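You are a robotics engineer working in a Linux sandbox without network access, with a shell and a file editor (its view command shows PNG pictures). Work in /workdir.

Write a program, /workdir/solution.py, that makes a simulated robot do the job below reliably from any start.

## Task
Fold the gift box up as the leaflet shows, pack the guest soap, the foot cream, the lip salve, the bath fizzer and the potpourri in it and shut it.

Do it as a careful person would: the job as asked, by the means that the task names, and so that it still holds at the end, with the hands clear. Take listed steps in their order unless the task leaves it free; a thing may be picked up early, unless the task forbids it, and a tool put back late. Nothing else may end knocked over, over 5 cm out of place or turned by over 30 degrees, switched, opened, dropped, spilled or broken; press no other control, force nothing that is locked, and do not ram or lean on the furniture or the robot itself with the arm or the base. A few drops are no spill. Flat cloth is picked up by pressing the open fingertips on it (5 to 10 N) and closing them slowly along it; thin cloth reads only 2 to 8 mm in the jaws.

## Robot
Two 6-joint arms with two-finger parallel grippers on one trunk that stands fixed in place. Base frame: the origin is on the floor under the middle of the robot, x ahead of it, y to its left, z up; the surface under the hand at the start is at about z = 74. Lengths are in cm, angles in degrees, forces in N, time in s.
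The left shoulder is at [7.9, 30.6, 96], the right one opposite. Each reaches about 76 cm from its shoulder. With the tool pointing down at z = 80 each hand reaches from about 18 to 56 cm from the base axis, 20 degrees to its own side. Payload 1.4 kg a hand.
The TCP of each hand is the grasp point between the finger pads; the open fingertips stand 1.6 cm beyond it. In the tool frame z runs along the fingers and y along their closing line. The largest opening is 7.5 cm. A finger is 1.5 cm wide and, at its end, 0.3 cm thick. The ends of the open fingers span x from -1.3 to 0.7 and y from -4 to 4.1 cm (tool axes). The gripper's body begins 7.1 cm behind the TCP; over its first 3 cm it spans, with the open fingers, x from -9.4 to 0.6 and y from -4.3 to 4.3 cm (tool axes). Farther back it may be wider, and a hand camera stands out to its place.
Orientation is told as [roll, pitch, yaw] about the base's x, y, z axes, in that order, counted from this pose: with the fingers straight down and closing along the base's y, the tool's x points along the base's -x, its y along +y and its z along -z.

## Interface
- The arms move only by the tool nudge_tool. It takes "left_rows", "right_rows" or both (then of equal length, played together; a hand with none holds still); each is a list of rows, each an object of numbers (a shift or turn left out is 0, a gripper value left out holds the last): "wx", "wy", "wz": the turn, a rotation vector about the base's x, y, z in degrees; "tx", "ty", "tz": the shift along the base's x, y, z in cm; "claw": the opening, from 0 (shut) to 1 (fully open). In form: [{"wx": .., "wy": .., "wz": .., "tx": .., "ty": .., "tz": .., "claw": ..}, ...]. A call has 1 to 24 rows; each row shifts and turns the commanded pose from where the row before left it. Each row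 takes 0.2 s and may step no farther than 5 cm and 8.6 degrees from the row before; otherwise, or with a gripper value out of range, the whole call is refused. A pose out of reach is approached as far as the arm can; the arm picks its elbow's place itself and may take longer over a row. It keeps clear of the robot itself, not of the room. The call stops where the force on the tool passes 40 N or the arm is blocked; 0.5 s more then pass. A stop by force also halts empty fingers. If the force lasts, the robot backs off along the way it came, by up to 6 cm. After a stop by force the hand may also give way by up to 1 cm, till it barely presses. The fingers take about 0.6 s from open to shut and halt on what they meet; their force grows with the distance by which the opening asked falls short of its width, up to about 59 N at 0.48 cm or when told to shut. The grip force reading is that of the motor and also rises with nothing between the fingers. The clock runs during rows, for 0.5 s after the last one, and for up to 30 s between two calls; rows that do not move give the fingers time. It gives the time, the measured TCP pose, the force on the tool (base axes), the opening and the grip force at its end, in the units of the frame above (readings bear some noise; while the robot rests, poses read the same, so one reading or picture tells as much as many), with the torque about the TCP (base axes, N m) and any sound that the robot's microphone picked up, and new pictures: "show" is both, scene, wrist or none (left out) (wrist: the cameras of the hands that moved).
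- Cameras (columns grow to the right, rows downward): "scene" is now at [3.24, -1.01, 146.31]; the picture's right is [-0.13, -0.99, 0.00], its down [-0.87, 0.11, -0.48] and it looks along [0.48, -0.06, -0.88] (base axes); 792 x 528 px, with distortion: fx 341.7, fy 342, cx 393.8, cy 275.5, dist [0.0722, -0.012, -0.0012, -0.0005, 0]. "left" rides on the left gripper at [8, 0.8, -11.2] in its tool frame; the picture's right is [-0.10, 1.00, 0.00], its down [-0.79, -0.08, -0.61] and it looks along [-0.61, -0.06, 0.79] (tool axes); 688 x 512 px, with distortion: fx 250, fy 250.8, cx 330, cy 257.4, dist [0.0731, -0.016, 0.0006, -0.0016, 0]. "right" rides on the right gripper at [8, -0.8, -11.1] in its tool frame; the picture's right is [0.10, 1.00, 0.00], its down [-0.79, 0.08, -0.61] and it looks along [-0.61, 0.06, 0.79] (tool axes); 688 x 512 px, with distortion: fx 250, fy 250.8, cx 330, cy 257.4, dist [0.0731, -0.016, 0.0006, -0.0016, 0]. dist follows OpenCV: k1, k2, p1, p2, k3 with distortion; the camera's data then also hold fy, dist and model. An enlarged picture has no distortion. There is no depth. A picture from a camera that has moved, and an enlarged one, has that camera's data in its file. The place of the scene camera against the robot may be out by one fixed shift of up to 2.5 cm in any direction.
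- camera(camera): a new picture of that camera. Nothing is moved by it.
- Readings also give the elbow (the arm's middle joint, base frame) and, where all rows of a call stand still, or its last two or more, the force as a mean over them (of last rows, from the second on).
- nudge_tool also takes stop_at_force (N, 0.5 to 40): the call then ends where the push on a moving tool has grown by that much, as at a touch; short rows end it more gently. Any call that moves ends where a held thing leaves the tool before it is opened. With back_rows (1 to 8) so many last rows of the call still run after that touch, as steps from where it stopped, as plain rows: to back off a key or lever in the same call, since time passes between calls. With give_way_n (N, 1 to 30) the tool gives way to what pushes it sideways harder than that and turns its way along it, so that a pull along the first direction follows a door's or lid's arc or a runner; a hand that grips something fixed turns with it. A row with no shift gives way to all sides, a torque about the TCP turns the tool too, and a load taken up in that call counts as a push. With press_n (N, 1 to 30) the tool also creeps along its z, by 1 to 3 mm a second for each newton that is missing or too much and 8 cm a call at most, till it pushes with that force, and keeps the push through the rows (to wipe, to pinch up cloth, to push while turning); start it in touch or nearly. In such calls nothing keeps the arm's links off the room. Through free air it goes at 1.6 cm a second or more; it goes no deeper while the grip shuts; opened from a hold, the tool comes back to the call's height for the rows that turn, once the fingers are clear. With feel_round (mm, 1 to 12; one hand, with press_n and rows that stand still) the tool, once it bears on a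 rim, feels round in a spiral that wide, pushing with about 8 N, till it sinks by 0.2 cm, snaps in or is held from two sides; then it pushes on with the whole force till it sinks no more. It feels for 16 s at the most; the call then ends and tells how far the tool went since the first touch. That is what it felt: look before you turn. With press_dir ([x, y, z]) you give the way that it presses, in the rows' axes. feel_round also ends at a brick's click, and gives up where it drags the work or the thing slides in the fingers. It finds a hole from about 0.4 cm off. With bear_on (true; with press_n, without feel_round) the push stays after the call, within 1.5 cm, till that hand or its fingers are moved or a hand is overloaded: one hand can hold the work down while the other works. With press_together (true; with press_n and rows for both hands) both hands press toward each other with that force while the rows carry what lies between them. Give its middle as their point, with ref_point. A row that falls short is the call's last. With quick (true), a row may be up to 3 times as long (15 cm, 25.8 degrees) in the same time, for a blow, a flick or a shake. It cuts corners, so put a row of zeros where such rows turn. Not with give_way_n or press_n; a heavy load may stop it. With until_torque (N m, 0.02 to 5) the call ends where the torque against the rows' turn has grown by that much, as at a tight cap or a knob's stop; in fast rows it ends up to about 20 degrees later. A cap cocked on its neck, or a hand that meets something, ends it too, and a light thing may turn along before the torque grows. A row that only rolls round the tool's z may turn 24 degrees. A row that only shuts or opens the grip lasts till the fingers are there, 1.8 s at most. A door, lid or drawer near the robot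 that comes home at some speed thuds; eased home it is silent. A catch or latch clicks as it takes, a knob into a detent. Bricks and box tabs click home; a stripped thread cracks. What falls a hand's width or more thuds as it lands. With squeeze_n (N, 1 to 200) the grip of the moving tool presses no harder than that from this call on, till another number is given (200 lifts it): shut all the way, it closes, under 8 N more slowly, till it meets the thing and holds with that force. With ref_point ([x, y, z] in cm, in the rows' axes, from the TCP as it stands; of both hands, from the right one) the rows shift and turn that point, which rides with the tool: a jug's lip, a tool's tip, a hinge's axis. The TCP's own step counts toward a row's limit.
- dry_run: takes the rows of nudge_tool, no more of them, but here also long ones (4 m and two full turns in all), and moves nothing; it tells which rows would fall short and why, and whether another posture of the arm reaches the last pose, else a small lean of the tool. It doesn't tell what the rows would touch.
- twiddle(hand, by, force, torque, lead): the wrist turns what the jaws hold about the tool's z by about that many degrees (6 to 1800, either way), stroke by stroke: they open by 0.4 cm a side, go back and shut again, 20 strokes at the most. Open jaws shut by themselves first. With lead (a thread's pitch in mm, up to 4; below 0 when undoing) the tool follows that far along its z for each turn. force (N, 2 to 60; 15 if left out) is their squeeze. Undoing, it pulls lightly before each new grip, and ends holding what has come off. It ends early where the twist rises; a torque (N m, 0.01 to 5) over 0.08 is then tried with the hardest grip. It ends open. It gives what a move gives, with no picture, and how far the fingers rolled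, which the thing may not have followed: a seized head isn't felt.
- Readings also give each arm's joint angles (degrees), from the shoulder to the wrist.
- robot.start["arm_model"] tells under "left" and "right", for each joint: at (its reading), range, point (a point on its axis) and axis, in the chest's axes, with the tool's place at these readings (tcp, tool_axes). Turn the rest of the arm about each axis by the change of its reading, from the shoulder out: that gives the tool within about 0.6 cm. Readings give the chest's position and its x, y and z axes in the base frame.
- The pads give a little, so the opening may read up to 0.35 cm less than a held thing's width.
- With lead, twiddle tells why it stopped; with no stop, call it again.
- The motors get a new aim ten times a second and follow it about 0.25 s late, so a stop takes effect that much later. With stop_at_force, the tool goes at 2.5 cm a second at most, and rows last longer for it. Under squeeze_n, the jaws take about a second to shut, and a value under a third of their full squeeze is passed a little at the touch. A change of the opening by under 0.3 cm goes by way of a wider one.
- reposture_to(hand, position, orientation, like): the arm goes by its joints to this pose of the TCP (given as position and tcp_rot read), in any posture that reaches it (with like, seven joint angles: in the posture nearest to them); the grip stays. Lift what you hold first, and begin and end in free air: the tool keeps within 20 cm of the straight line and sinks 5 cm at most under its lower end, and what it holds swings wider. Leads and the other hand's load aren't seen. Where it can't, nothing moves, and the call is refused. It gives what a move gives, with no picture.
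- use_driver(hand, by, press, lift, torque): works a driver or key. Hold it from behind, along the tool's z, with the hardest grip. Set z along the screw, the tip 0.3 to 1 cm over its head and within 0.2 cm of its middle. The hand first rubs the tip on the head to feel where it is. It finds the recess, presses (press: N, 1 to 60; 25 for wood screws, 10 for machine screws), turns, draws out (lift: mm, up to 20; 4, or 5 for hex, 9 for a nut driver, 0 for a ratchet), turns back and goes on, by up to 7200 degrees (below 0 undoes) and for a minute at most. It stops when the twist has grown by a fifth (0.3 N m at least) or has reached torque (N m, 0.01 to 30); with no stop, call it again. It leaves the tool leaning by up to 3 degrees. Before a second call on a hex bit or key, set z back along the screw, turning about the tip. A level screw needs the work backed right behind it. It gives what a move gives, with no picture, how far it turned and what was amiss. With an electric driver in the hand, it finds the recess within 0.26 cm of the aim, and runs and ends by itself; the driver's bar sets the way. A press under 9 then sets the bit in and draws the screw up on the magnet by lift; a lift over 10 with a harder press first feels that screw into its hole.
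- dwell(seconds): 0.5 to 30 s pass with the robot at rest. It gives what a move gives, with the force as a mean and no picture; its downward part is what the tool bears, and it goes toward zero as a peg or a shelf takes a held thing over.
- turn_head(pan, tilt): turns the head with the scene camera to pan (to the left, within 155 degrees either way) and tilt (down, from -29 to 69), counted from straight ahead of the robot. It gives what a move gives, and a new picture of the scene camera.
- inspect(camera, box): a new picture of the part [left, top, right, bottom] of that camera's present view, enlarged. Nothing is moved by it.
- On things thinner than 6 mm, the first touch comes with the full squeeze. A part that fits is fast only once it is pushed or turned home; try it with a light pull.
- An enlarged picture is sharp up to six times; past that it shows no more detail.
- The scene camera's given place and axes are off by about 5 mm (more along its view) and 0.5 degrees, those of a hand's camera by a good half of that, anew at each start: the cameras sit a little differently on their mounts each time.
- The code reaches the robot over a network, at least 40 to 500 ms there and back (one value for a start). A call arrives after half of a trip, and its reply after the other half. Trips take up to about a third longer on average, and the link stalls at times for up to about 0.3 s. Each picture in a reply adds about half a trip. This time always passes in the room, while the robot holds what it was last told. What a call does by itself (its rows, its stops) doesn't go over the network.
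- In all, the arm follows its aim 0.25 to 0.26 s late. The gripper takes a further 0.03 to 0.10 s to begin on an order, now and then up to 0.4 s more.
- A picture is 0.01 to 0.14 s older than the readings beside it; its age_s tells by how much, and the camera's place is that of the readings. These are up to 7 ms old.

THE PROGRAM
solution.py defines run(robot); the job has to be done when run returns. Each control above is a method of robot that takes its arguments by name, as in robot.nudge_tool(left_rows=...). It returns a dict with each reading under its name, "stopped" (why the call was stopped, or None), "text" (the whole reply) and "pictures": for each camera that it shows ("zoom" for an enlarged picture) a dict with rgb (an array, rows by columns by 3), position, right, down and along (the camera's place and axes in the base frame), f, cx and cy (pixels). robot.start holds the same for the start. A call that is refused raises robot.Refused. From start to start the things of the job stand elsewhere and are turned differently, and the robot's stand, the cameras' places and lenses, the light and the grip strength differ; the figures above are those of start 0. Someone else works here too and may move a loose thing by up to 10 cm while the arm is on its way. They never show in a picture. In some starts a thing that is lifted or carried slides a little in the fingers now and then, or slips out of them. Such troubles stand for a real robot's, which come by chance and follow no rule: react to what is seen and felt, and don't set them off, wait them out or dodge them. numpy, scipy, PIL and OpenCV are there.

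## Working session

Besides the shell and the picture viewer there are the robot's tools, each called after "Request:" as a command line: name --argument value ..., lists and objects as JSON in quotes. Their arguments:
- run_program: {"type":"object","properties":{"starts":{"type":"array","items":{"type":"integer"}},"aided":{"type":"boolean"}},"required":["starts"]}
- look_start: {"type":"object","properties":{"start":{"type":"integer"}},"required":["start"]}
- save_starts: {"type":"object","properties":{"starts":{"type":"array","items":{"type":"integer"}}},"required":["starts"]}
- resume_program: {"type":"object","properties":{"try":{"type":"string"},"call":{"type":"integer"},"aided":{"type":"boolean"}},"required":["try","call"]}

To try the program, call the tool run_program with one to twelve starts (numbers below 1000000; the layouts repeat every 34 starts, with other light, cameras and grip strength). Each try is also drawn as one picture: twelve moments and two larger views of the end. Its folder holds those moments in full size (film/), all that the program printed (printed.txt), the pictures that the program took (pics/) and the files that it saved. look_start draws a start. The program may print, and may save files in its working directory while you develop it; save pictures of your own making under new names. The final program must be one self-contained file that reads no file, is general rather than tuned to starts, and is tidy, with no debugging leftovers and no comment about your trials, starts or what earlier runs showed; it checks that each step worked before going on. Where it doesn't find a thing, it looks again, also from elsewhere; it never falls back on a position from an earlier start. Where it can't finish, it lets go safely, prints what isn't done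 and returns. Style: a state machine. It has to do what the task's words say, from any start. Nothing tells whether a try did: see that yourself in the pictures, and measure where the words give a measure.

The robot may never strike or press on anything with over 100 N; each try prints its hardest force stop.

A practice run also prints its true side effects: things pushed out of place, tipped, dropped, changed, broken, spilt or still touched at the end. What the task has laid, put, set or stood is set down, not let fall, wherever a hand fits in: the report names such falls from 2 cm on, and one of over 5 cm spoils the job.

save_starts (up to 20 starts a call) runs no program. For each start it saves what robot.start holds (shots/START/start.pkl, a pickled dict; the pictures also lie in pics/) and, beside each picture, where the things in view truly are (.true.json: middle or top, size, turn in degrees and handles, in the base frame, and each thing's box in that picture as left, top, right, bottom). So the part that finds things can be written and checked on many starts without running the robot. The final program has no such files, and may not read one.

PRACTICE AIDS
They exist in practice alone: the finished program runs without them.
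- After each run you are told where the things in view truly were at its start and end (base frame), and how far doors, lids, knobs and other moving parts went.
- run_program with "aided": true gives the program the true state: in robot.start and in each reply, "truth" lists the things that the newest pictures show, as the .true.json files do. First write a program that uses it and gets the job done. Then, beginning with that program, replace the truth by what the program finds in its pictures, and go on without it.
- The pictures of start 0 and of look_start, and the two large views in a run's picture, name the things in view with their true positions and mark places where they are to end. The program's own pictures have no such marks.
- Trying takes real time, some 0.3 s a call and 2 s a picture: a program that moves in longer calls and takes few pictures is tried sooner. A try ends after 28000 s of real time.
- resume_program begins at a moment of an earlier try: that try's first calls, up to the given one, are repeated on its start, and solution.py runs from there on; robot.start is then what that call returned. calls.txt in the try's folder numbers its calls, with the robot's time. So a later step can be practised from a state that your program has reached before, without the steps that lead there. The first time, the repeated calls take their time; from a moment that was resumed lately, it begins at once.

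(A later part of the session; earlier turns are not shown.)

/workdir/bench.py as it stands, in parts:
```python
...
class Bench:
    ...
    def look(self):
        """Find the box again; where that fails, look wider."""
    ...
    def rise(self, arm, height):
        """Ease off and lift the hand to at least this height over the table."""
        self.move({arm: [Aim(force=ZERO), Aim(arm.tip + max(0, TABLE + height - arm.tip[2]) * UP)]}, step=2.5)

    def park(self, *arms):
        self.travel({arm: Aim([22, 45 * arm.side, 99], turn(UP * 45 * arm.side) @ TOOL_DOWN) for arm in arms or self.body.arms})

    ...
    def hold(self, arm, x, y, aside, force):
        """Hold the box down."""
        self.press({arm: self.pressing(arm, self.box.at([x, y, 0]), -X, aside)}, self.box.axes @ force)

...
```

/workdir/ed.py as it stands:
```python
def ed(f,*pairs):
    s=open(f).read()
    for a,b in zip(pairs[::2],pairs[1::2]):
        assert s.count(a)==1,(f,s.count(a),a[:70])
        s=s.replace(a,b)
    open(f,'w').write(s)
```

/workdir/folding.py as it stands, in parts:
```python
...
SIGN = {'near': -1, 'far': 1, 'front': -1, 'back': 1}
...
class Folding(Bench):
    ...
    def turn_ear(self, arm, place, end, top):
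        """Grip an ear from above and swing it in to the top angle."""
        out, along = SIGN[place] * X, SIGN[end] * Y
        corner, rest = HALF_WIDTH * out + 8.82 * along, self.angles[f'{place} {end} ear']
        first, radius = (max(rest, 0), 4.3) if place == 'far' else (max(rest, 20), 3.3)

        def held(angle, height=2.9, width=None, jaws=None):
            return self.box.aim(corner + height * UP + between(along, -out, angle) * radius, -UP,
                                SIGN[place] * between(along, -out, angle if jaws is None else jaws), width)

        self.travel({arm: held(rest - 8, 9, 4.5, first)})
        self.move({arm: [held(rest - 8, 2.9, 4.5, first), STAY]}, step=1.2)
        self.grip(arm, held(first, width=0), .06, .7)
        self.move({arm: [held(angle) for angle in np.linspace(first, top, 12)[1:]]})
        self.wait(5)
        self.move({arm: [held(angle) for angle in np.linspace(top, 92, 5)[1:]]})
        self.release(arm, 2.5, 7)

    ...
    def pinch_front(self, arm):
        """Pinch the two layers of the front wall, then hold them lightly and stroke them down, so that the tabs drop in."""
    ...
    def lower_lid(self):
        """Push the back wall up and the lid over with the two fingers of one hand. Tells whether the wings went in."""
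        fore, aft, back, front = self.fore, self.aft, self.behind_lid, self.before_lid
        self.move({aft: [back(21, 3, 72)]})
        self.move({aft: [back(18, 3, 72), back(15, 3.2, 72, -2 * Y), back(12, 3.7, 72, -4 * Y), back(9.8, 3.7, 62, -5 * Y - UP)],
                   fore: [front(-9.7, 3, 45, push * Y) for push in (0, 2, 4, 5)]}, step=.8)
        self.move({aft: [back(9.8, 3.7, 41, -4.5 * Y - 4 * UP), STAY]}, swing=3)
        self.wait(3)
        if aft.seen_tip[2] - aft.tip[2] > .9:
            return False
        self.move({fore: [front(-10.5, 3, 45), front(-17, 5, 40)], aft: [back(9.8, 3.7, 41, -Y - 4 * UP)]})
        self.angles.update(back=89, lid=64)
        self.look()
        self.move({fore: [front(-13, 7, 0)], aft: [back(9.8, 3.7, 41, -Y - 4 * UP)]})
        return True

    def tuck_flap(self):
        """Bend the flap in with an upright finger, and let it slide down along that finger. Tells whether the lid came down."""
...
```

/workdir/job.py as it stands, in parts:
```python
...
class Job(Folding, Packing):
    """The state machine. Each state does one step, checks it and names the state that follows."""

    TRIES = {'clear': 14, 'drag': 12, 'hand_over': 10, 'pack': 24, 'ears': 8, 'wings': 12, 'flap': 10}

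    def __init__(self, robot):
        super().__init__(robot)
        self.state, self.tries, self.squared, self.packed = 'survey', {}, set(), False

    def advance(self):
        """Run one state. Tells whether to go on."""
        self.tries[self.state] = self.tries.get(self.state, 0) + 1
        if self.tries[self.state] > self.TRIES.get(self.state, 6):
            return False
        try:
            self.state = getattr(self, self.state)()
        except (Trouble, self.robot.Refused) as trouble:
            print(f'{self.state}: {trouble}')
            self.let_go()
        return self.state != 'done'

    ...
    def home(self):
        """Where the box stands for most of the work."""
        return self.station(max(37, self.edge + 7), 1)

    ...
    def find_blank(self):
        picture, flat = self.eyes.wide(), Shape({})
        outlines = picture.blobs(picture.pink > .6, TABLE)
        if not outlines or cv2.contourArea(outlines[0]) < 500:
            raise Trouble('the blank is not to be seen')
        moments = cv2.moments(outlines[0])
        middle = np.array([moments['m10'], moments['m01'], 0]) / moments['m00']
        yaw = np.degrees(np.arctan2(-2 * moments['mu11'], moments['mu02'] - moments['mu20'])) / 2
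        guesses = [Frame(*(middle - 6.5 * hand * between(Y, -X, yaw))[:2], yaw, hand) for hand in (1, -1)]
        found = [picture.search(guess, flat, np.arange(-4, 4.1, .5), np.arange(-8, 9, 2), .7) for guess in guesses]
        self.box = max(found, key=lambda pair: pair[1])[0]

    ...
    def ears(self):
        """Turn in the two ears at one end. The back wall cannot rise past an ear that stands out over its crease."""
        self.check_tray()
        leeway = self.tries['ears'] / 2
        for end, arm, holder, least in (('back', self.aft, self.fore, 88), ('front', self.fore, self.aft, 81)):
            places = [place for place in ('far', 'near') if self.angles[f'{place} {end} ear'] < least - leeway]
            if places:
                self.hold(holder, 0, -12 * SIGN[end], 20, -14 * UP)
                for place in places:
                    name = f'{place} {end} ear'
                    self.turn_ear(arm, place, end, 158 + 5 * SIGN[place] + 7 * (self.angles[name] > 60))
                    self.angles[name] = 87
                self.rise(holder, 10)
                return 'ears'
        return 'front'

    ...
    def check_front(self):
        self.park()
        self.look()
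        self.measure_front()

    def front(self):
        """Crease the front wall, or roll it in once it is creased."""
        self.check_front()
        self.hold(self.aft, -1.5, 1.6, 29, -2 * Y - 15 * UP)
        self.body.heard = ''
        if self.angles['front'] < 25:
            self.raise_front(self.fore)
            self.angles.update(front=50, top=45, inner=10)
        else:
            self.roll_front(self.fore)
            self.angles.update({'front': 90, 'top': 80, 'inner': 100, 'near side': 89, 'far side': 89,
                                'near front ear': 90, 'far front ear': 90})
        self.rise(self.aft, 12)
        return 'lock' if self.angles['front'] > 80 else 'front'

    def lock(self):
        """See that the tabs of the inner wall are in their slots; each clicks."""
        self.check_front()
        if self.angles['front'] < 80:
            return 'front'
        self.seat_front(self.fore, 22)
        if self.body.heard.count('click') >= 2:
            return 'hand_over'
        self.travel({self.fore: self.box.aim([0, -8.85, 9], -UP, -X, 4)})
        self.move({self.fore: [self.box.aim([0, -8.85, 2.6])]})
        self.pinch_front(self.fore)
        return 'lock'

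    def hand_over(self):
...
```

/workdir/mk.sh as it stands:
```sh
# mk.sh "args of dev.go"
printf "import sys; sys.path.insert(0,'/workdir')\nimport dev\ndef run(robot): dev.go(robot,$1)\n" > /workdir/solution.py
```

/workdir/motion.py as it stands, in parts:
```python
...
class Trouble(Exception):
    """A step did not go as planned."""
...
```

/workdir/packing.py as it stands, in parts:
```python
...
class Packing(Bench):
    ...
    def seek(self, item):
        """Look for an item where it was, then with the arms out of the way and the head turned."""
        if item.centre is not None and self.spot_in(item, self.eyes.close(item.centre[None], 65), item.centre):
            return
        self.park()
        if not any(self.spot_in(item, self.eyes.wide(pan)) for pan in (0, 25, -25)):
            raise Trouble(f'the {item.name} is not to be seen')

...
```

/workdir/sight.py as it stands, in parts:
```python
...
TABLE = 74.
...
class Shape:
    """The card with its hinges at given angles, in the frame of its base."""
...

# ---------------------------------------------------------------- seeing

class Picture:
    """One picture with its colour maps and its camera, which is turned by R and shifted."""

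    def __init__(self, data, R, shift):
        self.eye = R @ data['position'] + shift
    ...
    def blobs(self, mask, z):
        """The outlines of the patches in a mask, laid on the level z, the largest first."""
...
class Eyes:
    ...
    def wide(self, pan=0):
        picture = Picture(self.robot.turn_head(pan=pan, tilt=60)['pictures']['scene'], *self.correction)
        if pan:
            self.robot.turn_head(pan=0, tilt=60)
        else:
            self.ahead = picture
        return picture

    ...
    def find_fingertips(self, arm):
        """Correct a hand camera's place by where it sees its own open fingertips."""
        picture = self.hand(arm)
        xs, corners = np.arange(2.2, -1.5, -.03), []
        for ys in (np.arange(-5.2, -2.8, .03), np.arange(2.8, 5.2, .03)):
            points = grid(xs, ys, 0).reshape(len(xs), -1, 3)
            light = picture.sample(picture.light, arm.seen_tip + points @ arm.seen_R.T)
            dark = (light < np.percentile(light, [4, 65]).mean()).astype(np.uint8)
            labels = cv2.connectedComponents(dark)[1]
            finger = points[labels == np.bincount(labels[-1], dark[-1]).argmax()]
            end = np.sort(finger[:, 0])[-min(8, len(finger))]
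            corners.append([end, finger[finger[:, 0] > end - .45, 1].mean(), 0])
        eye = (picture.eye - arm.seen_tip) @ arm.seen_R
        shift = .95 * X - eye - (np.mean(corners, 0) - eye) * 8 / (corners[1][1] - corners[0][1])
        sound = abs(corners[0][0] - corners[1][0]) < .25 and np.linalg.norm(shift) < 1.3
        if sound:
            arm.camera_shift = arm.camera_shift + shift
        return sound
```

```bash
cd /workdir && python3 - <<'E'
from ed import ed
ed('folding.py',
"""        first, radius = (max(rest, 0), 4.3) if place == 'far' else (max(rest, 20), 3.3)

        def held(angle, height=2.9, width=None, jaws=None):""",
"""        first, radius, level = (max(rest, 0), 4.6, 3.1) if place == 'far' else (max(rest, 20), 3.3, 2.9)

        def held(angle, height=level, width=None, jaws=None):""",
"held(rest - 8, 2.9, 4.5, first)","held(rest - 8, level, 4.5, first)")
ed('job.py',
"""                    self.turn_ear(arm, place, end, 158 + 5 * SIGN[place] + 7 * (self.angles[name] > 60))
                    self.angles[name] = 87
""","""                    self.look()
                    self.turn_ear(arm, place, end, 157 + 3 * SIGN[place] + 6 * (self.angles[name] > 60))
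                    self.angles[name] = 87
                    self.park(arm)
""",
"""        picture, flat = self.eyes.wide(), Shape({})
        outlines = picture.blobs(picture.pink > .6, TABLE)
        if not outlines or cv2.contourArea(outlines[0]) < 500:
            raise Trouble('the blank is not to be seen')
        moments = cv2.moments(outlines[0])
""","""        for picture in map(self.eyes.wide, PANS):
            outlines = picture.blobs(picture.pink > .6, TABLE)
            if outlines and cv2.contourArea(outlines[0]) > 500:
                break
        else:
            raise Trouble('the blank is not to be seen')
        moments, flat = cv2.moments(outlines[0]), Shape({})
""",
"""        self.check_front()
        self.hold(self.aft, -1.5""","""        self.check_front()
        if self.angles['front'] > 80:
            return 'lock'
        self.hold(self.aft, -1.5""",
"""        self.rise(self.aft, 12)
        return 'lock' if self.angles['front'] > 80 else 'front'
""","""        self.rise(self.aft, 12)
        return 'front'
""",
"""        \"\"\"See that the tabs of the inner wall are in their slots; each clicks.\"\"\"""",
"""        \"\"\"Press the tabs of the inner wall home. Each clicks; a wall that keeps standing without that is locked too.\"\"\"""",
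"if self.body.heard.count('click') >= 2:","if self.body.heard.count('click') >= 2 or self.tries['lock'] > 3:",
"'ears': 8,","'ears': 8, 'front': 10,",
"""        \"\"\"Run one state. Tells whether to go on.\"\"\"""",
"""        \"\"\"Run one state, and tell whether to go on. A fit to a picture that shows too little raises ValueError.\"\"\"""",
"except (Trouble, self.robot.Refused) as trouble:","except (Trouble, ValueError, self.robot.Refused) as trouble:")
ed('packing.py',"for pan in (0, 25, -25))","for pan in PANS)")
ed('sight.py',"""# ---------------------------------------------------------------- seeing

""","""# ---------------------------------------------------------------- seeing

PANS = 0, 25, -25


""",
"""        sound = abs(corners[0][0] - corners[1][0]) < .25 and np.linalg.norm(shift) < 1.3
        if sound:
            arm.camera_shift = arm.camera_shift + shift
        return sound
""","""        if abs(corners[0][0] - corners[1][0]) < .25 and np.linalg.norm(shift) < 1.3:
            arm.camera_shift = arm.camera_shift + shift
""")
E
python3 mock.py s 0 7 15 2>&1 | cut -c1-400; grep -h "MEAS fw" runs/06[034]_*/log.txt | sed -E 's/MEAS //; s/ top.*//' | sort | uniq -c | sort -k1nr | awk '{printf "%s x%s; ", $2, $1}'; sh mk.sh "limit=1900,troubles=5,stop='hand_over'"
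```

```text
0 done t=907 {'hold_for_lid:297 deg': 7, 'turn_flap:253 deg': 5} near_s.catchr:54=5.5body-cam far_si.catchl:54=5.7fore-j5 square.push_overr:101=5.4body-body square.push_overl:104=4.6body-body square.riser:59=4.3body-body front.raise_frontr:139=3.5body-body lid.crease_lidl:210=4.4cam-fore flap.turn_flapl:253=3.4j5-j5
7 done t=931 {} near_s.catchl:54=5.6body-cam far_si.catchr:54=5.7fore-j5 square.risel:59=4.3body-body front.raise_frontl:139=3.5body-body lid.crease_lidr:210=4.4cam-fore flap.turn_flapr:253=3.4j5-j5
15 done t=961 {'roll_side:73 deg': 6, 'turn_flap:254 deg': 4} LEAFpack.transferr:124=4.3fing
fw:90/90? x30; fw:0/0? x27; fw:48/51? x15; fw:42/50? x5; fw:48/52? x5; fw:42/49? x2; fw:6/0? x2; fw:0/-0? x1; fw:42/51 x1; fw:42/51? x1; fw:48/50? x1; 
```

```bash
cd /workdir && python3 - <<'E'
from ed import ed
ed('job.py',
"""        if self.body.heard.count('click') >= 2 or self.tries['lock'] > 3:""","""        if self.body.heard.count('click') >= 2:""",
"""        self.pinch_front(self.fore)
        return 'lock'
""","""        self.pinch_front(self.fore)
        return 'lock' if self.tries['lock'] < 3 else 'hand_over'
""",
"Each clicks; a wall that keeps standing without that is locked too.","Each clicks; a double wall that keeps standing is locked as well.")
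E
python3 mock.py s 0 | cut -c1-60; sh mk.sh "limit=1900,troubles=5"
```

```text
0 done t=907 {'hold_for_lid:297 deg': 7, 'turn_flap:253 deg'
```

Request:
run_program --starts '[18,69,70,72,73,74,77,46,47,49]' --aided true

```text
start 18: the program ran to its end; ended at 1041 s after 463 calls; force stops 0; side effects: none; picture: runs/065_start18/film.png
truly, at the start (base frame, cm): gift box middle [39.6, -1.7, 74.1], turned -13.0 degrees; guest soap middle [46.5, -38.8, 75.0], turned -6.0 degrees; gift box inside top [39.6, -1.6, 74.3], turned -13.0 degrees; foot cream middle [33.3, -29.7, 75.0], turned 123.0 degrees; lip salve middle [33.1, -41.6, 74.8], turned -133.0 degrees; bath fizzer middle [33.3, 50.7, 75.0], turned -109.0 degrees; potpourri middle [27.2, 33.1, 75.0], turned -2.0 degrees; gift box left back ear middle [31.2, 12.1, 74.1], turned to 0.0 degrees (shut 90.0, open 0.0); gift box inner wall middle [35.7, -18.8, 74.1], turned to 0.0 degrees (shut 90.0, open 0.0); gift box wall top middle [36.3, -16.0, 74.1], turned to -0.0 degrees (shut 90.0, open 0.0); gift box front wall middle [37.0, -13.2, 74.1], turned to -0.0 degrees (shut 90.0, open 0.0); gift box back wall middle [42.1, 9.7, 74.1], turned to -0.0 degrees (shut 90.0, open 0.0); gift box left lid wing middle [34.7, 23.2, 74.1], turned to 0.0 degrees (shut 90.0, open 0.0); gift box left side middle [28.6, 0.7, 74.1], turned to 0.0 degrees (shut 90.0, open 0.0); gift box left front ear middle [26.0, -10.7, 74.1], turned to -0.0 degrees (shut 90.0, open 0.0); gift box right front ear middle [47.9, -15.7, 74.1], turned to -0.0 degrees (shut 90.0, open 0.0)
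truly, at the end (base frame, cm): gift box middle [39.0, 0.3, 74.1], turned 2.0 degrees; guest soap middle [43.7, -4.0, 75.3], turned 91.0 degrees; foot cream middle [36.1, -5.1, 75.3], turned -179.0 degrees; bath fizzer middle [34.0, 4.4, 75.3], turned 148.0 degrees; potpourri middle [42.9, 4.5, 75.3], turned -178.0 degrees; gift box left front ear middle [33.5, -8.7, 76.7], turned to 89.6 degrees (shut 90.0, open 0.0)
truly, parts that move: gift box left back ear turns from 90 (shut) to 0 (open) degrees: 0 at the start, -30.3 to 154.7 on the way, 89.5 at the end; gift box inner wall turns from 90 (shut) to 0 (open) degrees: 0 at the start, 0 to 107.3 on the way, 92.7 at the end; gift box wall top turns from 90 (shut) to 0 (open) degrees: -0 at the start, -0 to 96.8 on the way, 86.5 at the end; gift box front wall turns from 90 (shut) to 0 (open) degrees: -0 at the start, -0.1 to 90.5 on the way, 89.4 at the end; gift box back wall turns from 90 (shut) to 0 (open) degrees: -0 at the start, -1.9 to 90.5 on the way, 87.6 at the end; gift box left lid wing turns from 90 (shut) to 0 (open) degrees: 0 at the start, 0 to 152.6 on the way, 88.1 at the end; gift box left side turns from 90 (shut) to 0 (open) degrees: 0 at the start, 0 to 147.4 on the way, 89.7 at the end; gift box left front ear turns from 90 (shut) to 0 (open) degrees: -0 at the start, -30.3 to 153.9 on the way, 89.6 at the end

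start 69: the program ran to its end; ended at 1027 s after 481 calls; force stops 0; side effects: none; picture: runs/065_start69/film.png
truly, at the start (base frame, cm): gift box middle [37.3, 1.4, 74.1], turned 5.0 degrees; guest soap middle [28.0, -28.6, 75.0], turned 35.0 degrees; gift box inside top [37.3, 1.6, 74.3], turned 5.0 degrees; foot cream middle [46.4, -26.6, 75.0], turned -51.0 degrees; lip salve middle [44.1, -41.9, 74.8], turned 8.0 degrees; bath fizzer middle [41.1, 45.9, 75.0], turned -169.0 degrees; potpourri middle [58.6, 37.3, 75.0], turned 101.0 degrees; gift box left front ear middle [27.1, -11.2, 74.1], turned to -0.0 degrees (shut 90.0, open 0.0); gift box inner wall middle [38.8, -15.9, 74.1], turned to 0.0 degrees (shut 90.0, open 0.0); gift box wall top middle [38.5, -13.1, 74.1], turned to -0.0 degrees (shut 90.0, open 0.0); gift box back wall middle [36.2, 13.1, 74.1], turned to -0.0 degrees (shut 90.0, open 0.0); gift box left back ear middle [25.1, 12.1, 74.1], turned to 0.0 degrees (shut 90.0, open 0.0); gift box front wall middle [38.3, -10.2, 74.1], turned to -0.0 degrees (shut 90.0, open 0.0); gift box lid middle [35.3, 24.3, 74.1], turned to 0.0 degrees (shut 90.0, open 0.0); gift box left lid wing middle [25.1, 23.7, 74.1], turned to 0.0 degrees (shut 90.0, open 0.0); gift box left side middle [26.1, 0.5, 74.1], turned to 0.0 degrees (shut 90.0, open 0.0)
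truly, at the end (base frame, cm): gift box middle [37.2, -2.2, 74.1], turned -2.0 degrees; foot cream middle [33.7, -7.1, 75.3], turned -2.0 degrees; bath fizzer middle [32.5, 2.1, 75.3], turned 9.0 degrees; potpourri middle [41.2, 2.1, 75.3], turned -2.0 degrees; gift box left front ear middle [31.1, -10.8, 76.7], turned to 89.6 degrees (shut 90.0, open 0.0); gift box wall top middle [36.9, -11.0, 79.3], turned to 88.2 degrees (shut 90.0, open 0.0); gift box front wall middle [36.8, -11.4, 76.7], turned to 89.5 degrees (shut 90.0, open 0.0)
truly, parts that move: gift box left front ear turns from 90 (shut) to 0 (open) degrees: -0 at the start, -28.2 to 154.4 on the way, 89.6 at the end; gift box inner wall turns from 90 (shut) to 0 (open) degrees: 0 at the start, 0 to 110.2 on the way, 92.3 at the end; gift box wall top turns from 90 (shut) to 0 (open) degrees: -0 at the start, -0 to 97.5 on the way, 88.2 at the end; gift box back wall turns from 90 (shut) to 0 (open) degrees: -0 at the start, -1.8 to 90.5 on the way, 87.6 at the end; gift box left back ear turns from 90 (shut) to 0 (open) degrees: 0 at the start, -28.1 to 154.3 on the way, 89.4 at the end; gift box front wall turns from 90 (shut) to 0 (open) degrees: -0 at the start, -0.1 to 90.6 on the way, 89.5 at the end; gift box lid turns from 90 (shut) to 0 (open) degrees: 0 at the start, -2.3 to 94.6 on the way, 94.6 at the end; gift box left lid wing turns from 90 (shut) to 0 (open) degrees: 0 at the start, 0 to 150.8 on the way, 88.1 at the end

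start 70: the program ran to its end; ended at 1171 s after 487 calls; force stops 0; side effects: none; picture: runs/065_start70/film.png
truly, at the start (base frame, cm): gift box middle [45.3, -1.1, 74.1], turned 28.0 degrees; guest soap middle [55.8, -38.1, 75.0], turned -134.0 degrees; gift box inside top [45.2, -0.9, 74.3], turned 28.0 degrees; foot cream middle [34.6, -32.4, 75.0], turned -4.0 degrees; bath fizzer middle [37.7, 39.4, 75.0], turned -123.0 degrees; potpourri middle [54.7, 33.8, 75.0], turned -62.0 degrees; gift box left side middle [35.4, -6.4, 74.1], turned to 0.0 degrees (shut 90.0, open 0.0); gift box left front ear middle [41.0, -16.7, 74.1], turned to -0.0 degrees (shut 90.0, open 0.0); gift box left back ear middle [29.9, 3.9, 74.1], turned to 0.0 degrees (shut 90.0, open 0.0); gift box lid flap middle [29.4, 28.6, 74.1], turned to 0.0 degrees (shut 90.0, open 0.0); gift box front wall middle [50.8, -11.4, 74.1], turned to -0.0 degrees (shut 90.0, open 0.0); gift box wall top middle [52.2, -14.0, 74.1], turned to -0.0 degrees (shut 90.0, open 0.0); gift box inner wall middle [53.5, -16.5, 74.1], turned to -0.0 degrees (shut 90.0, open 0.0); gift box right lid wing middle [43.3, 24.2, 74.1], turned to 0.0 degrees (shut 90.0, open 0.0); gift box back wall middle [39.8, 9.3, 74.1], turned to -0.0 degrees (shut 90.0, open 0.0); gift box lid middle [34.5, 19.1, 74.1], turned to 0.0 degrees (shut 90.0, open 0.0)
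truly, at the end (base frame, cm): gift box middle [37.8, -1.0, 74.1], turned -1.0 degrees; guest soap middle [42.2, -5.2, 75.3], turned -93.0 degrees; foot cream middle [35.2, -6.2, 75.3], turned 0.0 degrees; lip salve middle [36.8, -1.2, 75.1], turned 164.0 degrees; bath fizzer middle [33.9, 3.0, 75.3], turned 149.0 degrees; potpourri middle [42.0, 3.2, 75.3], turned -179.0 degrees; gift box left front ear middle [32.0, -9.8, 76.7], turned to 89.6 degrees (shut 90.0, open 0.0); gift box wall top middle [37.7, -9.8, 79.3], turned to 86.7 degrees (shut 90.0, open 0.0)
truly, parts that move: gift box left side turns from 90 (shut) to 0 (open) degrees: 0 at the start, 0 to 148 on the way, 89.7 at the end; gift box left front ear turns from 90 (shut) to 0 (open) degrees: -0 at the start, -32.7 to 154.7 on the way, 89.6 at the end; gift box left back ear turns from 90 (shut) to 0 (open) degrees: 0 at the start, -32.7 to 153.9 on the way, 89.5 at the end; gift box lid flap turns from 90 (shut) to 0 (open) degrees: 0 at the start, -22.1 to 107.2 on the way, 85.2 at the end; gift box front wall turns from 90 (shut) to 0 (open) degrees: -0 at the start, -0.1 to 90.6 on the way, 89.4 at the end; gift box wall top turns from 90 (shut) to 0 (open) degrees: -0 at the start, -0 to 96.8 on the way, 86.7 at the end; gift box inner wall turns from 90 (shut) to 0 (open) degrees: -0 at the start, -0 to 107.8 on the way, 92.5 at the end; gift box right lid wing turns from 90 (shut) to 0 (open) degrees: 0 at the start, 0 to 150.8 on the way, 88 at the end

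start 72: the program ran to its end; ended at 1141 s after 510 calls; force stops 1, the hardest at 40 N; side effects: none; picture: runs/065_start72/film.png
truly, at the start (base frame, cm): gift box middle [50.1, -7.8, 74.1], turned -24.0 degrees; guest soap middle [41.4, -42.3, 75.0], turned -79.0 degrees; gift box inside top [50.2, -7.6, 74.3], turned -24.0 degrees; foot cream middle [51.8, -36.8, 75.0], turned 77.0 degrees; lip salve middle [43.4, -34.9, 74.8], turned 161.0 degrees; bath fizzer middle [33.9, 13.2, 75.0], turned 168.0 degrees; potpourri middle [37.2, 20.2, 75.0], turned 87.0 degrees; gift box left side middle [39.9, -3.1, 74.1], turned to 0.0 degrees (shut 90.0, open 0.0); gift box left back ear middle [44.8, 7.5, 74.1], turned to 0.0 degrees (shut 90.0, open 0.0); gift box left front ear middle [35.0, -13.8, 74.1], turned to -0.0 degrees (shut 90.0, open 0.0); gift box left lid wing middle [50.5, 17.6, 74.1], turned to 0.0 degrees (shut 90.0, open 0.0); gift box back wall middle [55.0, 2.9, 74.1], turned to -0.0 degrees (shut 90.0, open 0.0); gift box front wall middle [45.3, -18.5, 74.1], turned to -0.0 degrees (shut 90.0, open 0.0); gift box wall top middle [44.1, -21.1, 74.1], turned to -0.0 degrees (shut 90.0, open 0.0); gift box inner wall middle [42.9, -23.7, 74.1], turned to 0.0 degrees (shut 90.0, open 0.0); gift box lid middle [59.6, 13.1, 74.1], turned to 0.0 degrees (shut 90.0, open 0.0)
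truly, at the end (base frame, cm): gift box middle [40.2, 2.6, 74.1], turned 1.0 degrees; guest soap middle [44.7, -2.3, 75.3], turned 90.0 degrees; foot cream middle [37.8, -3.4, 75.3], turned 1.0 degrees; lip salve middle [39.3, 1.6, 75.1], turned 178.0 degrees; bath fizzer middle [35.5, 6.0, 75.3], turned 139.0 degrees; potpourri middle [43.9, 5.8, 75.3], turned 0.0 degrees; gift box left back ear middle [34.3, 11.3, 76.7], turned to 89.5 degrees (shut 90.0, open 0.0)
truly, parts that move: gift box left side turns from 90 (shut) to 0 (open) degrees: 0 at the start, 0 to 147.1 on the way, 89.7 at the end; gift box left back ear turns from 90 (shut) to 0 (open) degrees: 0 at the start, -29.1 to 154.3 on the way, 89.5 at the end; gift box left front ear turns from 90 (shut) to 0 (open) degrees: -0 at the start, -29.2 to 153.9 on the way, 89.6 at the end; gift box left lid wing turns from 90 (shut) to 0 (open) degrees: 0 at the start, 0 to 149.1 on the way, 88.1 at the end; gift box back wall turns from 90 (shut) to 0 (open) degrees: -0 at the start, -2 to 90.5 on the way, 87.8 at the end; gift box front wall turns from 90 (shut) to 0 (open) degrees: -0 at the start, -0.2 to 90.5 on the way, 89.4 at the end; gift box wall top turns from 90 (shut) to 0 (open) degrees: -0 at the start, -0 to 97.1 on the way, 86.5 at the end; gift box inner wall turns from 90 (shut) to 0 (open) degrees: 0 at the start, 0 to 109.8 on the way, 92.7 at the end
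shut: stopped in row 7 (left hand): the force on the tool passed its limit at 40 N (the readings are from after the stop); the commanded pose is now the measured one

start 73: the program ran to its end; ended at 1156 s after 499 calls; force stops 0; side effects: none; picture: runs/065_start73/film.png
truly, at the start (base frame, cm): gift box middle [35.4, 1.1, 74.1], turned -1.0 degrees; guest soap middle [33.6, -31.7, 75.0], turned -98.0 degrees; gift box inside top [35.4, 1.2, 74.3], turned -1.0 degrees; foot cream middle [50.8, -44.2, 75.0], turned -55.0 degrees; lip salve middle [50.1, -25.9, 74.8], turned 77.0 degrees; bath fizzer middle [54.4, 30.8, 75.0], turned 106.0 degrees; potpourri middle [45.3, 44.3, 75.0], turned -86.0 degrees; gift box lid flap middle [35.9, 34.7, 74.1], turned to 0.0 degrees (shut 90.0, open 0.0); gift box left lid wing middle [25.6, 24.5, 74.1], turned to 0.0 degrees (shut 90.0, open 0.0); gift box lid middle [35.8, 24.0, 74.1], turned to 0.0 degrees (shut 90.0, open 0.0); gift box right lid wing middle [46.0, 24.2, 74.1], turned to 0.0 degrees (shut 90.0, open 0.0); gift box left back ear middle [24.4, 12.9, 74.1], turned to 0.0 degrees (shut 90.0, open 0.0); gift box back wall middle [35.6, 12.8, 74.1], turned to -0.0 degrees (shut 90.0, open 0.0); gift box inner wall middle [35.2, -16.4, 74.1], turned to 0.0 degrees (shut 90.0, open 0.0)
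truly, at the end (base frame, cm): gift box middle [36.9, -1.3, 74.1], turned -1.0 degrees; guest soap middle [40.6, -4.9, 75.3], turned -91.0 degrees; lip salve middle [35.9, -1.4, 75.1], turned 138.0 degrees; bath fizzer middle [33.0, 3.2, 75.3], turned 16.0 degrees; potpourri middle [41.0, 3.0, 75.3], turned 179.0 degrees; gift box left front ear middle [31.0, -10.1, 76.7], turned to 89.6 degrees (shut 90.0, open 0.0); gift box wall top middle [36.7, -10.2, 79.3], turned to 86.2 degrees (shut 90.0, open 0.0); gift box front wall middle [36.7, -10.5, 76.7], turned to 89.4 degrees (shut 90.0, open 0.0)
truly, parts that move: gift box lid flap turns from 90 (shut) to 0 (open) degrees: 0 at the start, -21.1 to 107.4 on the way, 85.2 at the end; gift box left lid wing turns from 90 (shut) to 0 (open) degrees: 0 at the start, 0 to 151.5 on the way, 88 at the end; gift box lid turns from 90 (shut) to 0 (open) degrees: 0 at the start, -2.6 to 94.6 on the way, 94.5 at the end; gift box right lid wing turns from 90 (shut) to 0 (open) degrees: 0 at the start, 0 to 148.2 on the way, 87.7 at the end; gift box left back ear turns from 90 (shut) to 0 (open) degrees: 0 at the start, -41.3 to 153.9 on the way, 89.5 at the end; gift box back wall turns from 90 (shut) to 0 (open) degrees: -0 at the start, -1.8 to 90.5 on the way, 87.6 at the end; gift box inner wall turns from 90 (shut) to 0 (open) degrees: 0 at the start, 0 to 108.1 on the way, 93 at the end; gift box wall top turns from 90 (shut) to 0 (open) degrees: -0 at the start, -0 to 96.9 on the way, 86.2 at the end

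start 74: the program ran to its end; ended at 1166 s after 536 calls; force stops 0; side effects: none; picture: runs/065_start74/film.png
truly, at the start (base frame, cm): gift box middle [50.7, -0.3, 74.1], turned 16.0 degrees; guest soap middle [69.4, -25.2, 75.0], turned -111.0 degrees; gift box inside top [50.7, -0.2, 74.3], turned 16.0 degrees; foot cream middle [36.6, -19.4, 75.0], turned -83.0 degrees; lip salve middle [43.1, -41.4, 74.8], turned 164.0 degrees; bath fizzer middle [55.8, 43.6, 75.0], turned -50.0 degrees; potpourri middle [40.7, 42.0, 75.0], turned 59.0 degrees; gift box left lid wing middle [34.4, 19.1, 74.1], turned to 0.0 degrees (shut 90.0, open 0.0); gift box left front ear middle [43.3, -14.8, 74.1], turned to -0.0 degrees (shut 90.0, open 0.0); gift box lid middle [44.2, 21.7, 74.1], turned to 0.0 degrees (shut 90.0, open 0.0); gift box left back ear middle [36.7, 7.7, 74.1], turned to 0.0 degrees (shut 90.0, open 0.0); gift box back wall middle [47.4, 10.9, 74.1], turned to -0.0 degrees (shut 90.0, open 0.0); gift box left side middle [39.9, -3.5, 74.1], turned to 0.0 degrees (shut 90.0, open 0.0); gift box lid flap middle [41.2, 32.0, 74.1], turned to 0.0 degrees (shut 90.0, open 0.0); gift box front wall middle [54.0, -11.6, 74.1], turned to -0.0 degrees (shut 90.0, open 0.0); gift box wall top middle [54.8, -14.4, 74.1], turned to -0.0 degrees (shut 90.0, open 0.0)
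truly, at the end (base frame, cm): gift box middle [42.0, -1.1, 74.1], turned -2.0 degrees; bath fizzer middle [38.0, 3.1, 75.3], turned -110.0 degrees; gift box left front ear middle [35.9, -9.7, 76.7], turned to 89.6 degrees (shut 90.0, open 0.0)
truly, parts that move: gift box left lid wing turns from 90 (shut) to 0 (open) degrees: 0 at the start, 0 to 150.9 on the way, 88 at the end; gift box left front ear turns from 90 (shut) to 0 (open) degrees: -0 at the start, -28.4 to 155.5 on the way, 89.6 at the end; gift box lid turns from 90 (shut) to 0 (open) degrees: 0 at the start, -1.8 to 94.6 on the way, 94.5 at the end; gift box left back ear turns from 90 (shut) to 0 (open) degrees: 0 at the start, -28.4 to 154.7 on the way, 89.5 at the end; gift box back wall turns from 90 (shut) to 0 (open) degrees: -0 at the start, -2.5 to 90.5 on the way, 87.6 at the end; gift box left side turns from 90 (shut) to 0 (open) degrees: 0 at the start, 0 to 147 on the way, 89.7 at the end; gift box lid flap turns from 90 (shut) to 0 (open) degrees: 0 at the start, -22.7 to 109.3 on the way, 84.9 at the end; gift box front wall turns from 90 (shut) to 0 (open) degrees: -0 at the start, -0.2 to 90.6 on the way, 89.5 at the end
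hand_over: the bath fizzer is not in the jaws

start 77: the program ran to its end; ended at 1143 s after 498 calls; force stops 0; side effects: none; picture: runs/065_start77/film.png
truly, at the start (base frame, cm): gift box middle [42.5, -7.5, 74.1], turned -1.0 degrees; guest soap middle [50.3, -32.5, 75.0], turned 91.0 degrees; gift box inside top [42.5, -7.4, 74.3], turned -1.0 degrees; foot cream middle [28.8, -29.9, 75.0], turned -88.0 degrees; lip salve middle [36.9, -38.0, 74.8], turned -151.0 degrees; bath fizzer middle [32.7, 35.5, 75.0], turned -148.0 degrees; potpourri middle [57.0, 28.7, 75.0], turned -102.0 degrees; gift box inner wall middle [42.1, -25.0, 74.1], turned to 0.0 degrees (shut 90.0, open 0.0); gift box wall top middle [42.2, -22.1, 74.1], turned to -0.0 degrees (shut 90.0, open 0.0); gift box front wall middle [42.3, -19.3, 74.1], turned to -0.0 degrees (shut 90.0, open 0.0); gift box left front ear middle [31.1, -19.0, 74.1], turned to -0.0 degrees (shut 90.0, open 0.0); gift box right front ear middle [53.4, -19.5, 74.1], turned to -0.0 degrees (shut 90.0, open 0.0); gift box left side middle [31.3, -7.3, 74.1], turned to 0.0 degrees (shut 90.0, open 0.0); gift box lid flap middle [43.2, 26.1, 74.1], turned to 0.0 degrees (shut 90.0, open 0.0); gift box right side middle [53.7, -7.8, 74.1], turned to 0.0 degrees (shut 90.0, open 0.0); gift box left lid wing middle [32.8, 16.0, 74.1], turned to 0.0 degrees (shut 90.0, open 0.0)
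truly, at the end (base frame, cm): gift box middle [37.2, -0.3, 74.1], turned 0.0 degrees; guest soap middle [41.2, -3.7, 75.3], turned 89.0 degrees; foot cream middle [33.8, -5.3, 75.3], turned 0.0 degrees; lip salve middle [36.5, 0.0, 75.1], turned -91.0 degrees; bath fizzer middle [32.7, 4.0, 75.3], turned 139.0 degrees; potpourri middle [41.4, 4.0, 75.3], turned -180.0 degrees; gift box left front ear middle [31.4, -9.1, 76.7], turned to 89.6 degrees (shut 90.0, open 0.0); gift box wall top middle [37.2, -9.1, 79.3], turned to 86.2 degrees (shut 90.0, open 0.0); gift box left back ear middle [31.5, 8.6, 76.7], turned to 89.5 degrees (shut 90.0, open 0.0)
truly, parts that move: gift box inner wall turns from 90 (shut) to 0 (open) degrees: 0 at the start, 0 to 110.3 on the way, 93 at the end; gift box wall top turns from 90 (shut) to 0 (open) degrees: -0 at the start, -0 to 97.4 on the way, 86.2 at the end; gift box front wall turns from 90 (shut) to 0 (open) degrees: -0 at the start, -0.1 to 90.5 on the way, 89.5 at the end; gift box left front ear turns from 90 (shut) to 0 (open) degrees: -0 at the start, -31.8 to 154 on the way, 89.6 at the end; gift box right front ear turns from 90 (shut) to 0 (open) degrees: -0 at the start, -21 to 156.4 on the way, 89.6 at the end; gift box left side turns from 90 (shut) to 0 (open) degrees: 0 at the start, 0 to 147.7 on the way, 89.7 at the end; gift box lid flap turns from 90 (shut) to 0 (open) degrees: 0 at the start, -19.7 to 110 on the way, 85.2 at the end; gift box right side turns from 90 (shut) to 0 (open) degrees: 0 at the start, 0 to 143.8 on the way, 89.1 at the end

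start 46: the program ran to its end; ended at 1130 s after 486 calls; force stops 0; side effects: none; picture: runs/065_start46/film.png
truly, at the start (base frame, cm): gift box middle [44.3, 6.8, 74.1], turned -29.0 degrees; guest soap middle [34.5, -16.0, 75.0], turned 134.0 degrees; gift box inside top [44.3, 6.9, 74.3], turned -29.0 degrees; foot cream middle [48.3, -29.9, 75.0], turned -98.0 degrees; lip salve middle [32.8, -24.0, 74.8], turned 43.0 degrees; bath fizzer middle [52.0, 46.9, 75.0], turned 92.0 degrees; potpourri middle [60.6, 53.0, 75.0], turned -43.0 degrees; gift box inner wall middle [35.8, -8.5, 74.1], turned to 0.0 degrees (shut 90.0, open 0.0); gift box wall top middle [37.1, -6.0, 74.1], turned to -0.0 degrees (shut 90.0, open 0.0); gift box front wall middle [38.6, -3.5, 74.1], turned to -0.0 degrees (shut 90.0, open 0.0); gift box left front ear middle [28.8, 1.9, 74.1], turned to -0.0 degrees (shut 90.0, open 0.0); gift box right front ear middle [48.3, -9.0, 74.1], turned to -0.0 degrees (shut 90.0, open 0.0); gift box left side middle [34.5, 12.2, 74.1], turned to 0.0 degrees (shut 90.0, open 0.0); gift box left back ear middle [40.1, 22.4, 74.1], turned to 0.0 degrees (shut 90.0, open 0.0); gift box right side middle [54.1, 1.3, 74.1], turned to 0.0 degrees (shut 90.0, open 0.0); gift box back wall middle [50.0, 17.0, 74.1], turned to -0.0 degrees (shut 90.0, open 0.0)
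truly, at the end (base frame, cm): gift box middle [37.0, -0.7, 74.1], turned 0.0 degrees; foot cream middle [34.2, -5.8, 75.3], turned 180.0 degrees; bath fizzer middle [33.1, 3.5, 75.3], turned -13.0 degrees; potpourri middle [40.9, 3.7, 75.3], turned -179.0 degrees; gift box left front ear middle [31.3, -9.5, 76.7], turned to 89.6 degrees (shut 90.0, open 0.0); gift box wall top middle [37.0, -9.5, 79.3], turned to 86.7 degrees (shut 90.0, open 0.0)
truly, parts that move: gift box inner wall turns from 90 (shut) to 0 (open) degrees: 0 at the start, 0 to 108.6 on the way, 92.8 at the end; gift box wall top turns from 90 (shut) to 0 (open) degrees: -0 at the start, -0 to 97 on the way, 86.7 at the end; gift box front wall turns from 90 (shut) to 0 (open) degrees: -0 at the start, -0.1 to 90.6 on the way, 89.5 at the end; gift box left front ear turns from 90 (shut) to 0 (open) degrees: -0 at the start, -29.6 to 153.6 on the way, 89.6 at the end; gift box right front ear turns from 90 (shut) to 0 (open) degrees: -0 at the start, -21.5 to 158.9 on the way, 89.6 at the end; gift box left side turns from 90 (shut) to 0 (open) degrees: 0 at the start, 0 to 147.2 on the way, 89.7 at the end; gift box left back ear turns from 90 (shut) to 0 (open) degrees: 0 at the start, -29.6 to 152.9 on the way, 89.5 at the end; gift box right side turns from 90 (shut) to 0 (open) degrees: 0 at the start, 0 to 144 on the way, 88.9 at the end

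start 47: the program ran to its end; ended at 1082 s after 502 calls; force stops 0; side effects: none; picture: runs/065_start47/film.png
truly, at the start (base frame, cm): gift box middle [45.1, -10.2, 74.1], turned -25.0 degrees; guest soap middle [56.5, -33.6, 75.0], turned 129.0 degrees; gift box inside top [45.2, -10.0, 74.3], turned -25.0 degrees; foot cream middle [36.2, -35.8, 75.0], turned 158.0 degrees; lip salve middle [41.0, -45.7, 74.8], turned -140.0 degrees; bath fizzer middle [47.6, 31.6, 75.0], turned 169.0 degrees; potpourri middle [40.2, 23.9, 75.0], turned -85.0 degrees; gift box left side middle [35.0, -5.4, 74.1], turned to 0.0 degrees (shut 90.0, open 0.0); gift box left back ear middle [40.0, 5.2, 74.1], turned to 0.0 degrees (shut 90.0, open 0.0); gift box inner wall middle [37.7, -25.9, 74.1], turned to 0.0 degrees (shut 90.0, open 0.0); gift box wall top middle [38.9, -23.4, 74.1], turned to -0.0 degrees (shut 90.0, open 0.0); gift box left front ear middle [30.0, -16.0, 74.1], turned to -0.0 degrees (shut 90.0, open 0.0); gift box front wall middle [40.1, -20.8, 74.1], turned to -0.0 degrees (shut 90.0, open 0.0); gift box left lid wing middle [45.9, 15.2, 74.1], turned to 0.0 degrees (shut 90.0, open 0.0); gift box back wall middle [50.1, 0.4, 74.1], turned to -0.0 degrees (shut 90.0, open 0.0); gift box right front ear middle [50.2, -25.6, 74.1], turned to -0.0 degrees (shut 90.0, open 0.0)
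truly, at the end (base frame, cm): gift box middle [37.5, 1.1, 74.1], turned 1.0 degrees; guest soap middle [42.0, -2.9, 75.3], turned -90.0 degrees; foot cream middle [34.5, -3.9, 75.3], turned -178.0 degrees; lip salve middle [36.9, 1.0, 75.1], turned -63.0 degrees; bath fizzer middle [32.5, 5.0, 75.3], turned 100.0 degrees; potpourri middle [41.3, 5.5, 75.3], turned -178.0 degrees; gift box left back ear middle [31.4, 9.8, 76.7], turned to 89.5 degrees (shut 90.0, open 0.0); gift box left front ear middle [31.9, -7.8, 76.7], turned to 89.6 degrees (shut 90.0, open 0.0)
truly, parts that move: gift box left side turns from 90 (shut) to 0 (open) degrees: 0 at the start, 0 to 146.9 on the way, 89.7 at the end; gift box left back ear turns from 90 (shut) to 0 (open) degrees: 0 at the start, -28 to 153.9 on the way, 89.5 at the end; gift box inner wall turns from 90 (shut) to 0 (open) degrees: 0 at the start, 0 to 108.5 on the way, 92.8 at the end; gift box wall top turns from 90 (shut) to 0 (open) degrees: -0 at the start, -0 to 96.7 on the way, 86.4 at the end; gift box left front ear turns from 90 (shut) to 0 (open) degrees: -0 at the start, -28 to 154.1 on the way, 89.6 at the end; gift box front wall turns from 90 (shut) to 0 (open) degrees: -0 at the start, -0.2 to 90.5 on the way, 89.4 at the end; gift box left lid wing turns from 90 (shut) to 0 (open) degrees: 0 at the start, 0 to 151 on the way, 88.3 at the end; gift box back wall turns from 90 (shut) to 0 (open) degrees: -0 at the start, -2.3 to 90.5 on the way, 87.6 at the end
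hand_over: the potpourri is not in the jaws

start 49: the program ran to its end; ended at 1094 s after 520 calls; force stops 0; side effects: none; picture: runs/065_start49/film.png
truly, at the start (base frame, cm): gift box middle [50.9, -7.2, 74.1], turned 8.0 degrees; guest soap middle [39.6, -29.9, 75.0], turned 19.0 degrees; gift box inside top [50.8, -7.0, 74.3], turned 8.0 degrees; foot cream middle [43.9, -41.2, 75.0], turned 157.0 degrees; bath fizzer middle [43.7, 41.1, 75.0], turned -27.0 degrees; potpourri middle [51.5, 41.2, 75.0], turned 67.0 degrees; gift box left side middle [39.8, -8.7, 74.1], turned to 0.0 degrees (shut 90.0, open 0.0); gift box left front ear middle [41.4, -20.3, 74.1], turned to -0.0 degrees (shut 90.0, open 0.0); gift box left back ear middle [38.2, 2.9, 74.1], turned to 0.0 degrees (shut 90.0, open 0.0); gift box lid flap middle [46.2, 26.2, 74.1], turned to 0.0 degrees (shut 90.0, open 0.0); gift box front wall middle [52.5, -18.8, 74.1], turned to -0.0 degrees (shut 90.0, open 0.0); gift box wall top middle [52.9, -21.6, 74.1], turned to -0.0 degrees (shut 90.0, open 0.0); gift box inner wall middle [53.3, -24.5, 74.1], turned to 0.0 degrees (shut 90.0, open 0.0); gift box back wall middle [49.3, 4.4, 74.1], turned to -0.0 degrees (shut 90.0, open 0.0); gift box left lid wing middle [37.6, 14.5, 74.1], turned to 0.0 degrees (shut 90.0, open 0.0); gift box lid middle [47.7, 15.5, 74.1], turned to 0.0 degrees (shut 90.0, open 0.0)
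truly, at the end (base frame, cm): gift box middle [37.1, -1.5, 74.1], turned 0.0 degrees; guest soap middle [41.7, -5.5, 75.3], turned 91.0 degrees; foot cream middle [34.2, -6.8, 75.3], turned 180.0 degrees; lip salve middle [36.4, -1.5, 75.1], turned 32.0 degrees; bath fizzer middle [32.8, 2.2, 75.3], turned -144.0 degrees; potpourri middle [41.2, 3.1, 75.3], turned 0.0 degrees; gift box left front ear middle [31.4, -10.4, 76.7], turned to 89.6 degrees (shut 90.0, open 0.0); gift box wall top middle [37.2, -10.3, 79.3], turned to 86.3 degrees (shut 90.0, open 0.0)
truly, parts that move: gift box left side turns from 90 (shut) to 0 (open) degrees: 0 at the start, -0.6 to 147 on the way, 89.7 at the end; gift box left front ear turns from 90 (shut) to 0 (open) degrees: -0 at the start, -28.6 to 154.6 on the way, 89.6 at the end; gift box left back ear turns from 90 (shut) to 0 (open) degrees: 0 at the start, -28.5 to 153.8 on the way, 89.5 at the end; gift box lid flap turns from 90 (shut) to 0 (open) degrees: 0 at the start, -21.7 to 105.9 on the way, 85.2 at the end; gift box front wall turns from 90 (shut) to 0 (open) degrees: -0 at the start, -0.2 to 90.6 on the way, 89.4 at the end; gift box wall top turns from 90 (shut) to 0 (open) degrees: -0 at the start, -0 to 96.7 on the way, 86.3 at the end; gift box inner wall turns from 90 (shut) to 0 (open) degrees: 0 at the start, 0 to 107 on the way, 92.8 at the end; gift box back wall turns from 90 (shut) to 0 (open) degrees: -0 at the start, -2.1 to 90.5 on the way, 87.6 at the end
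```

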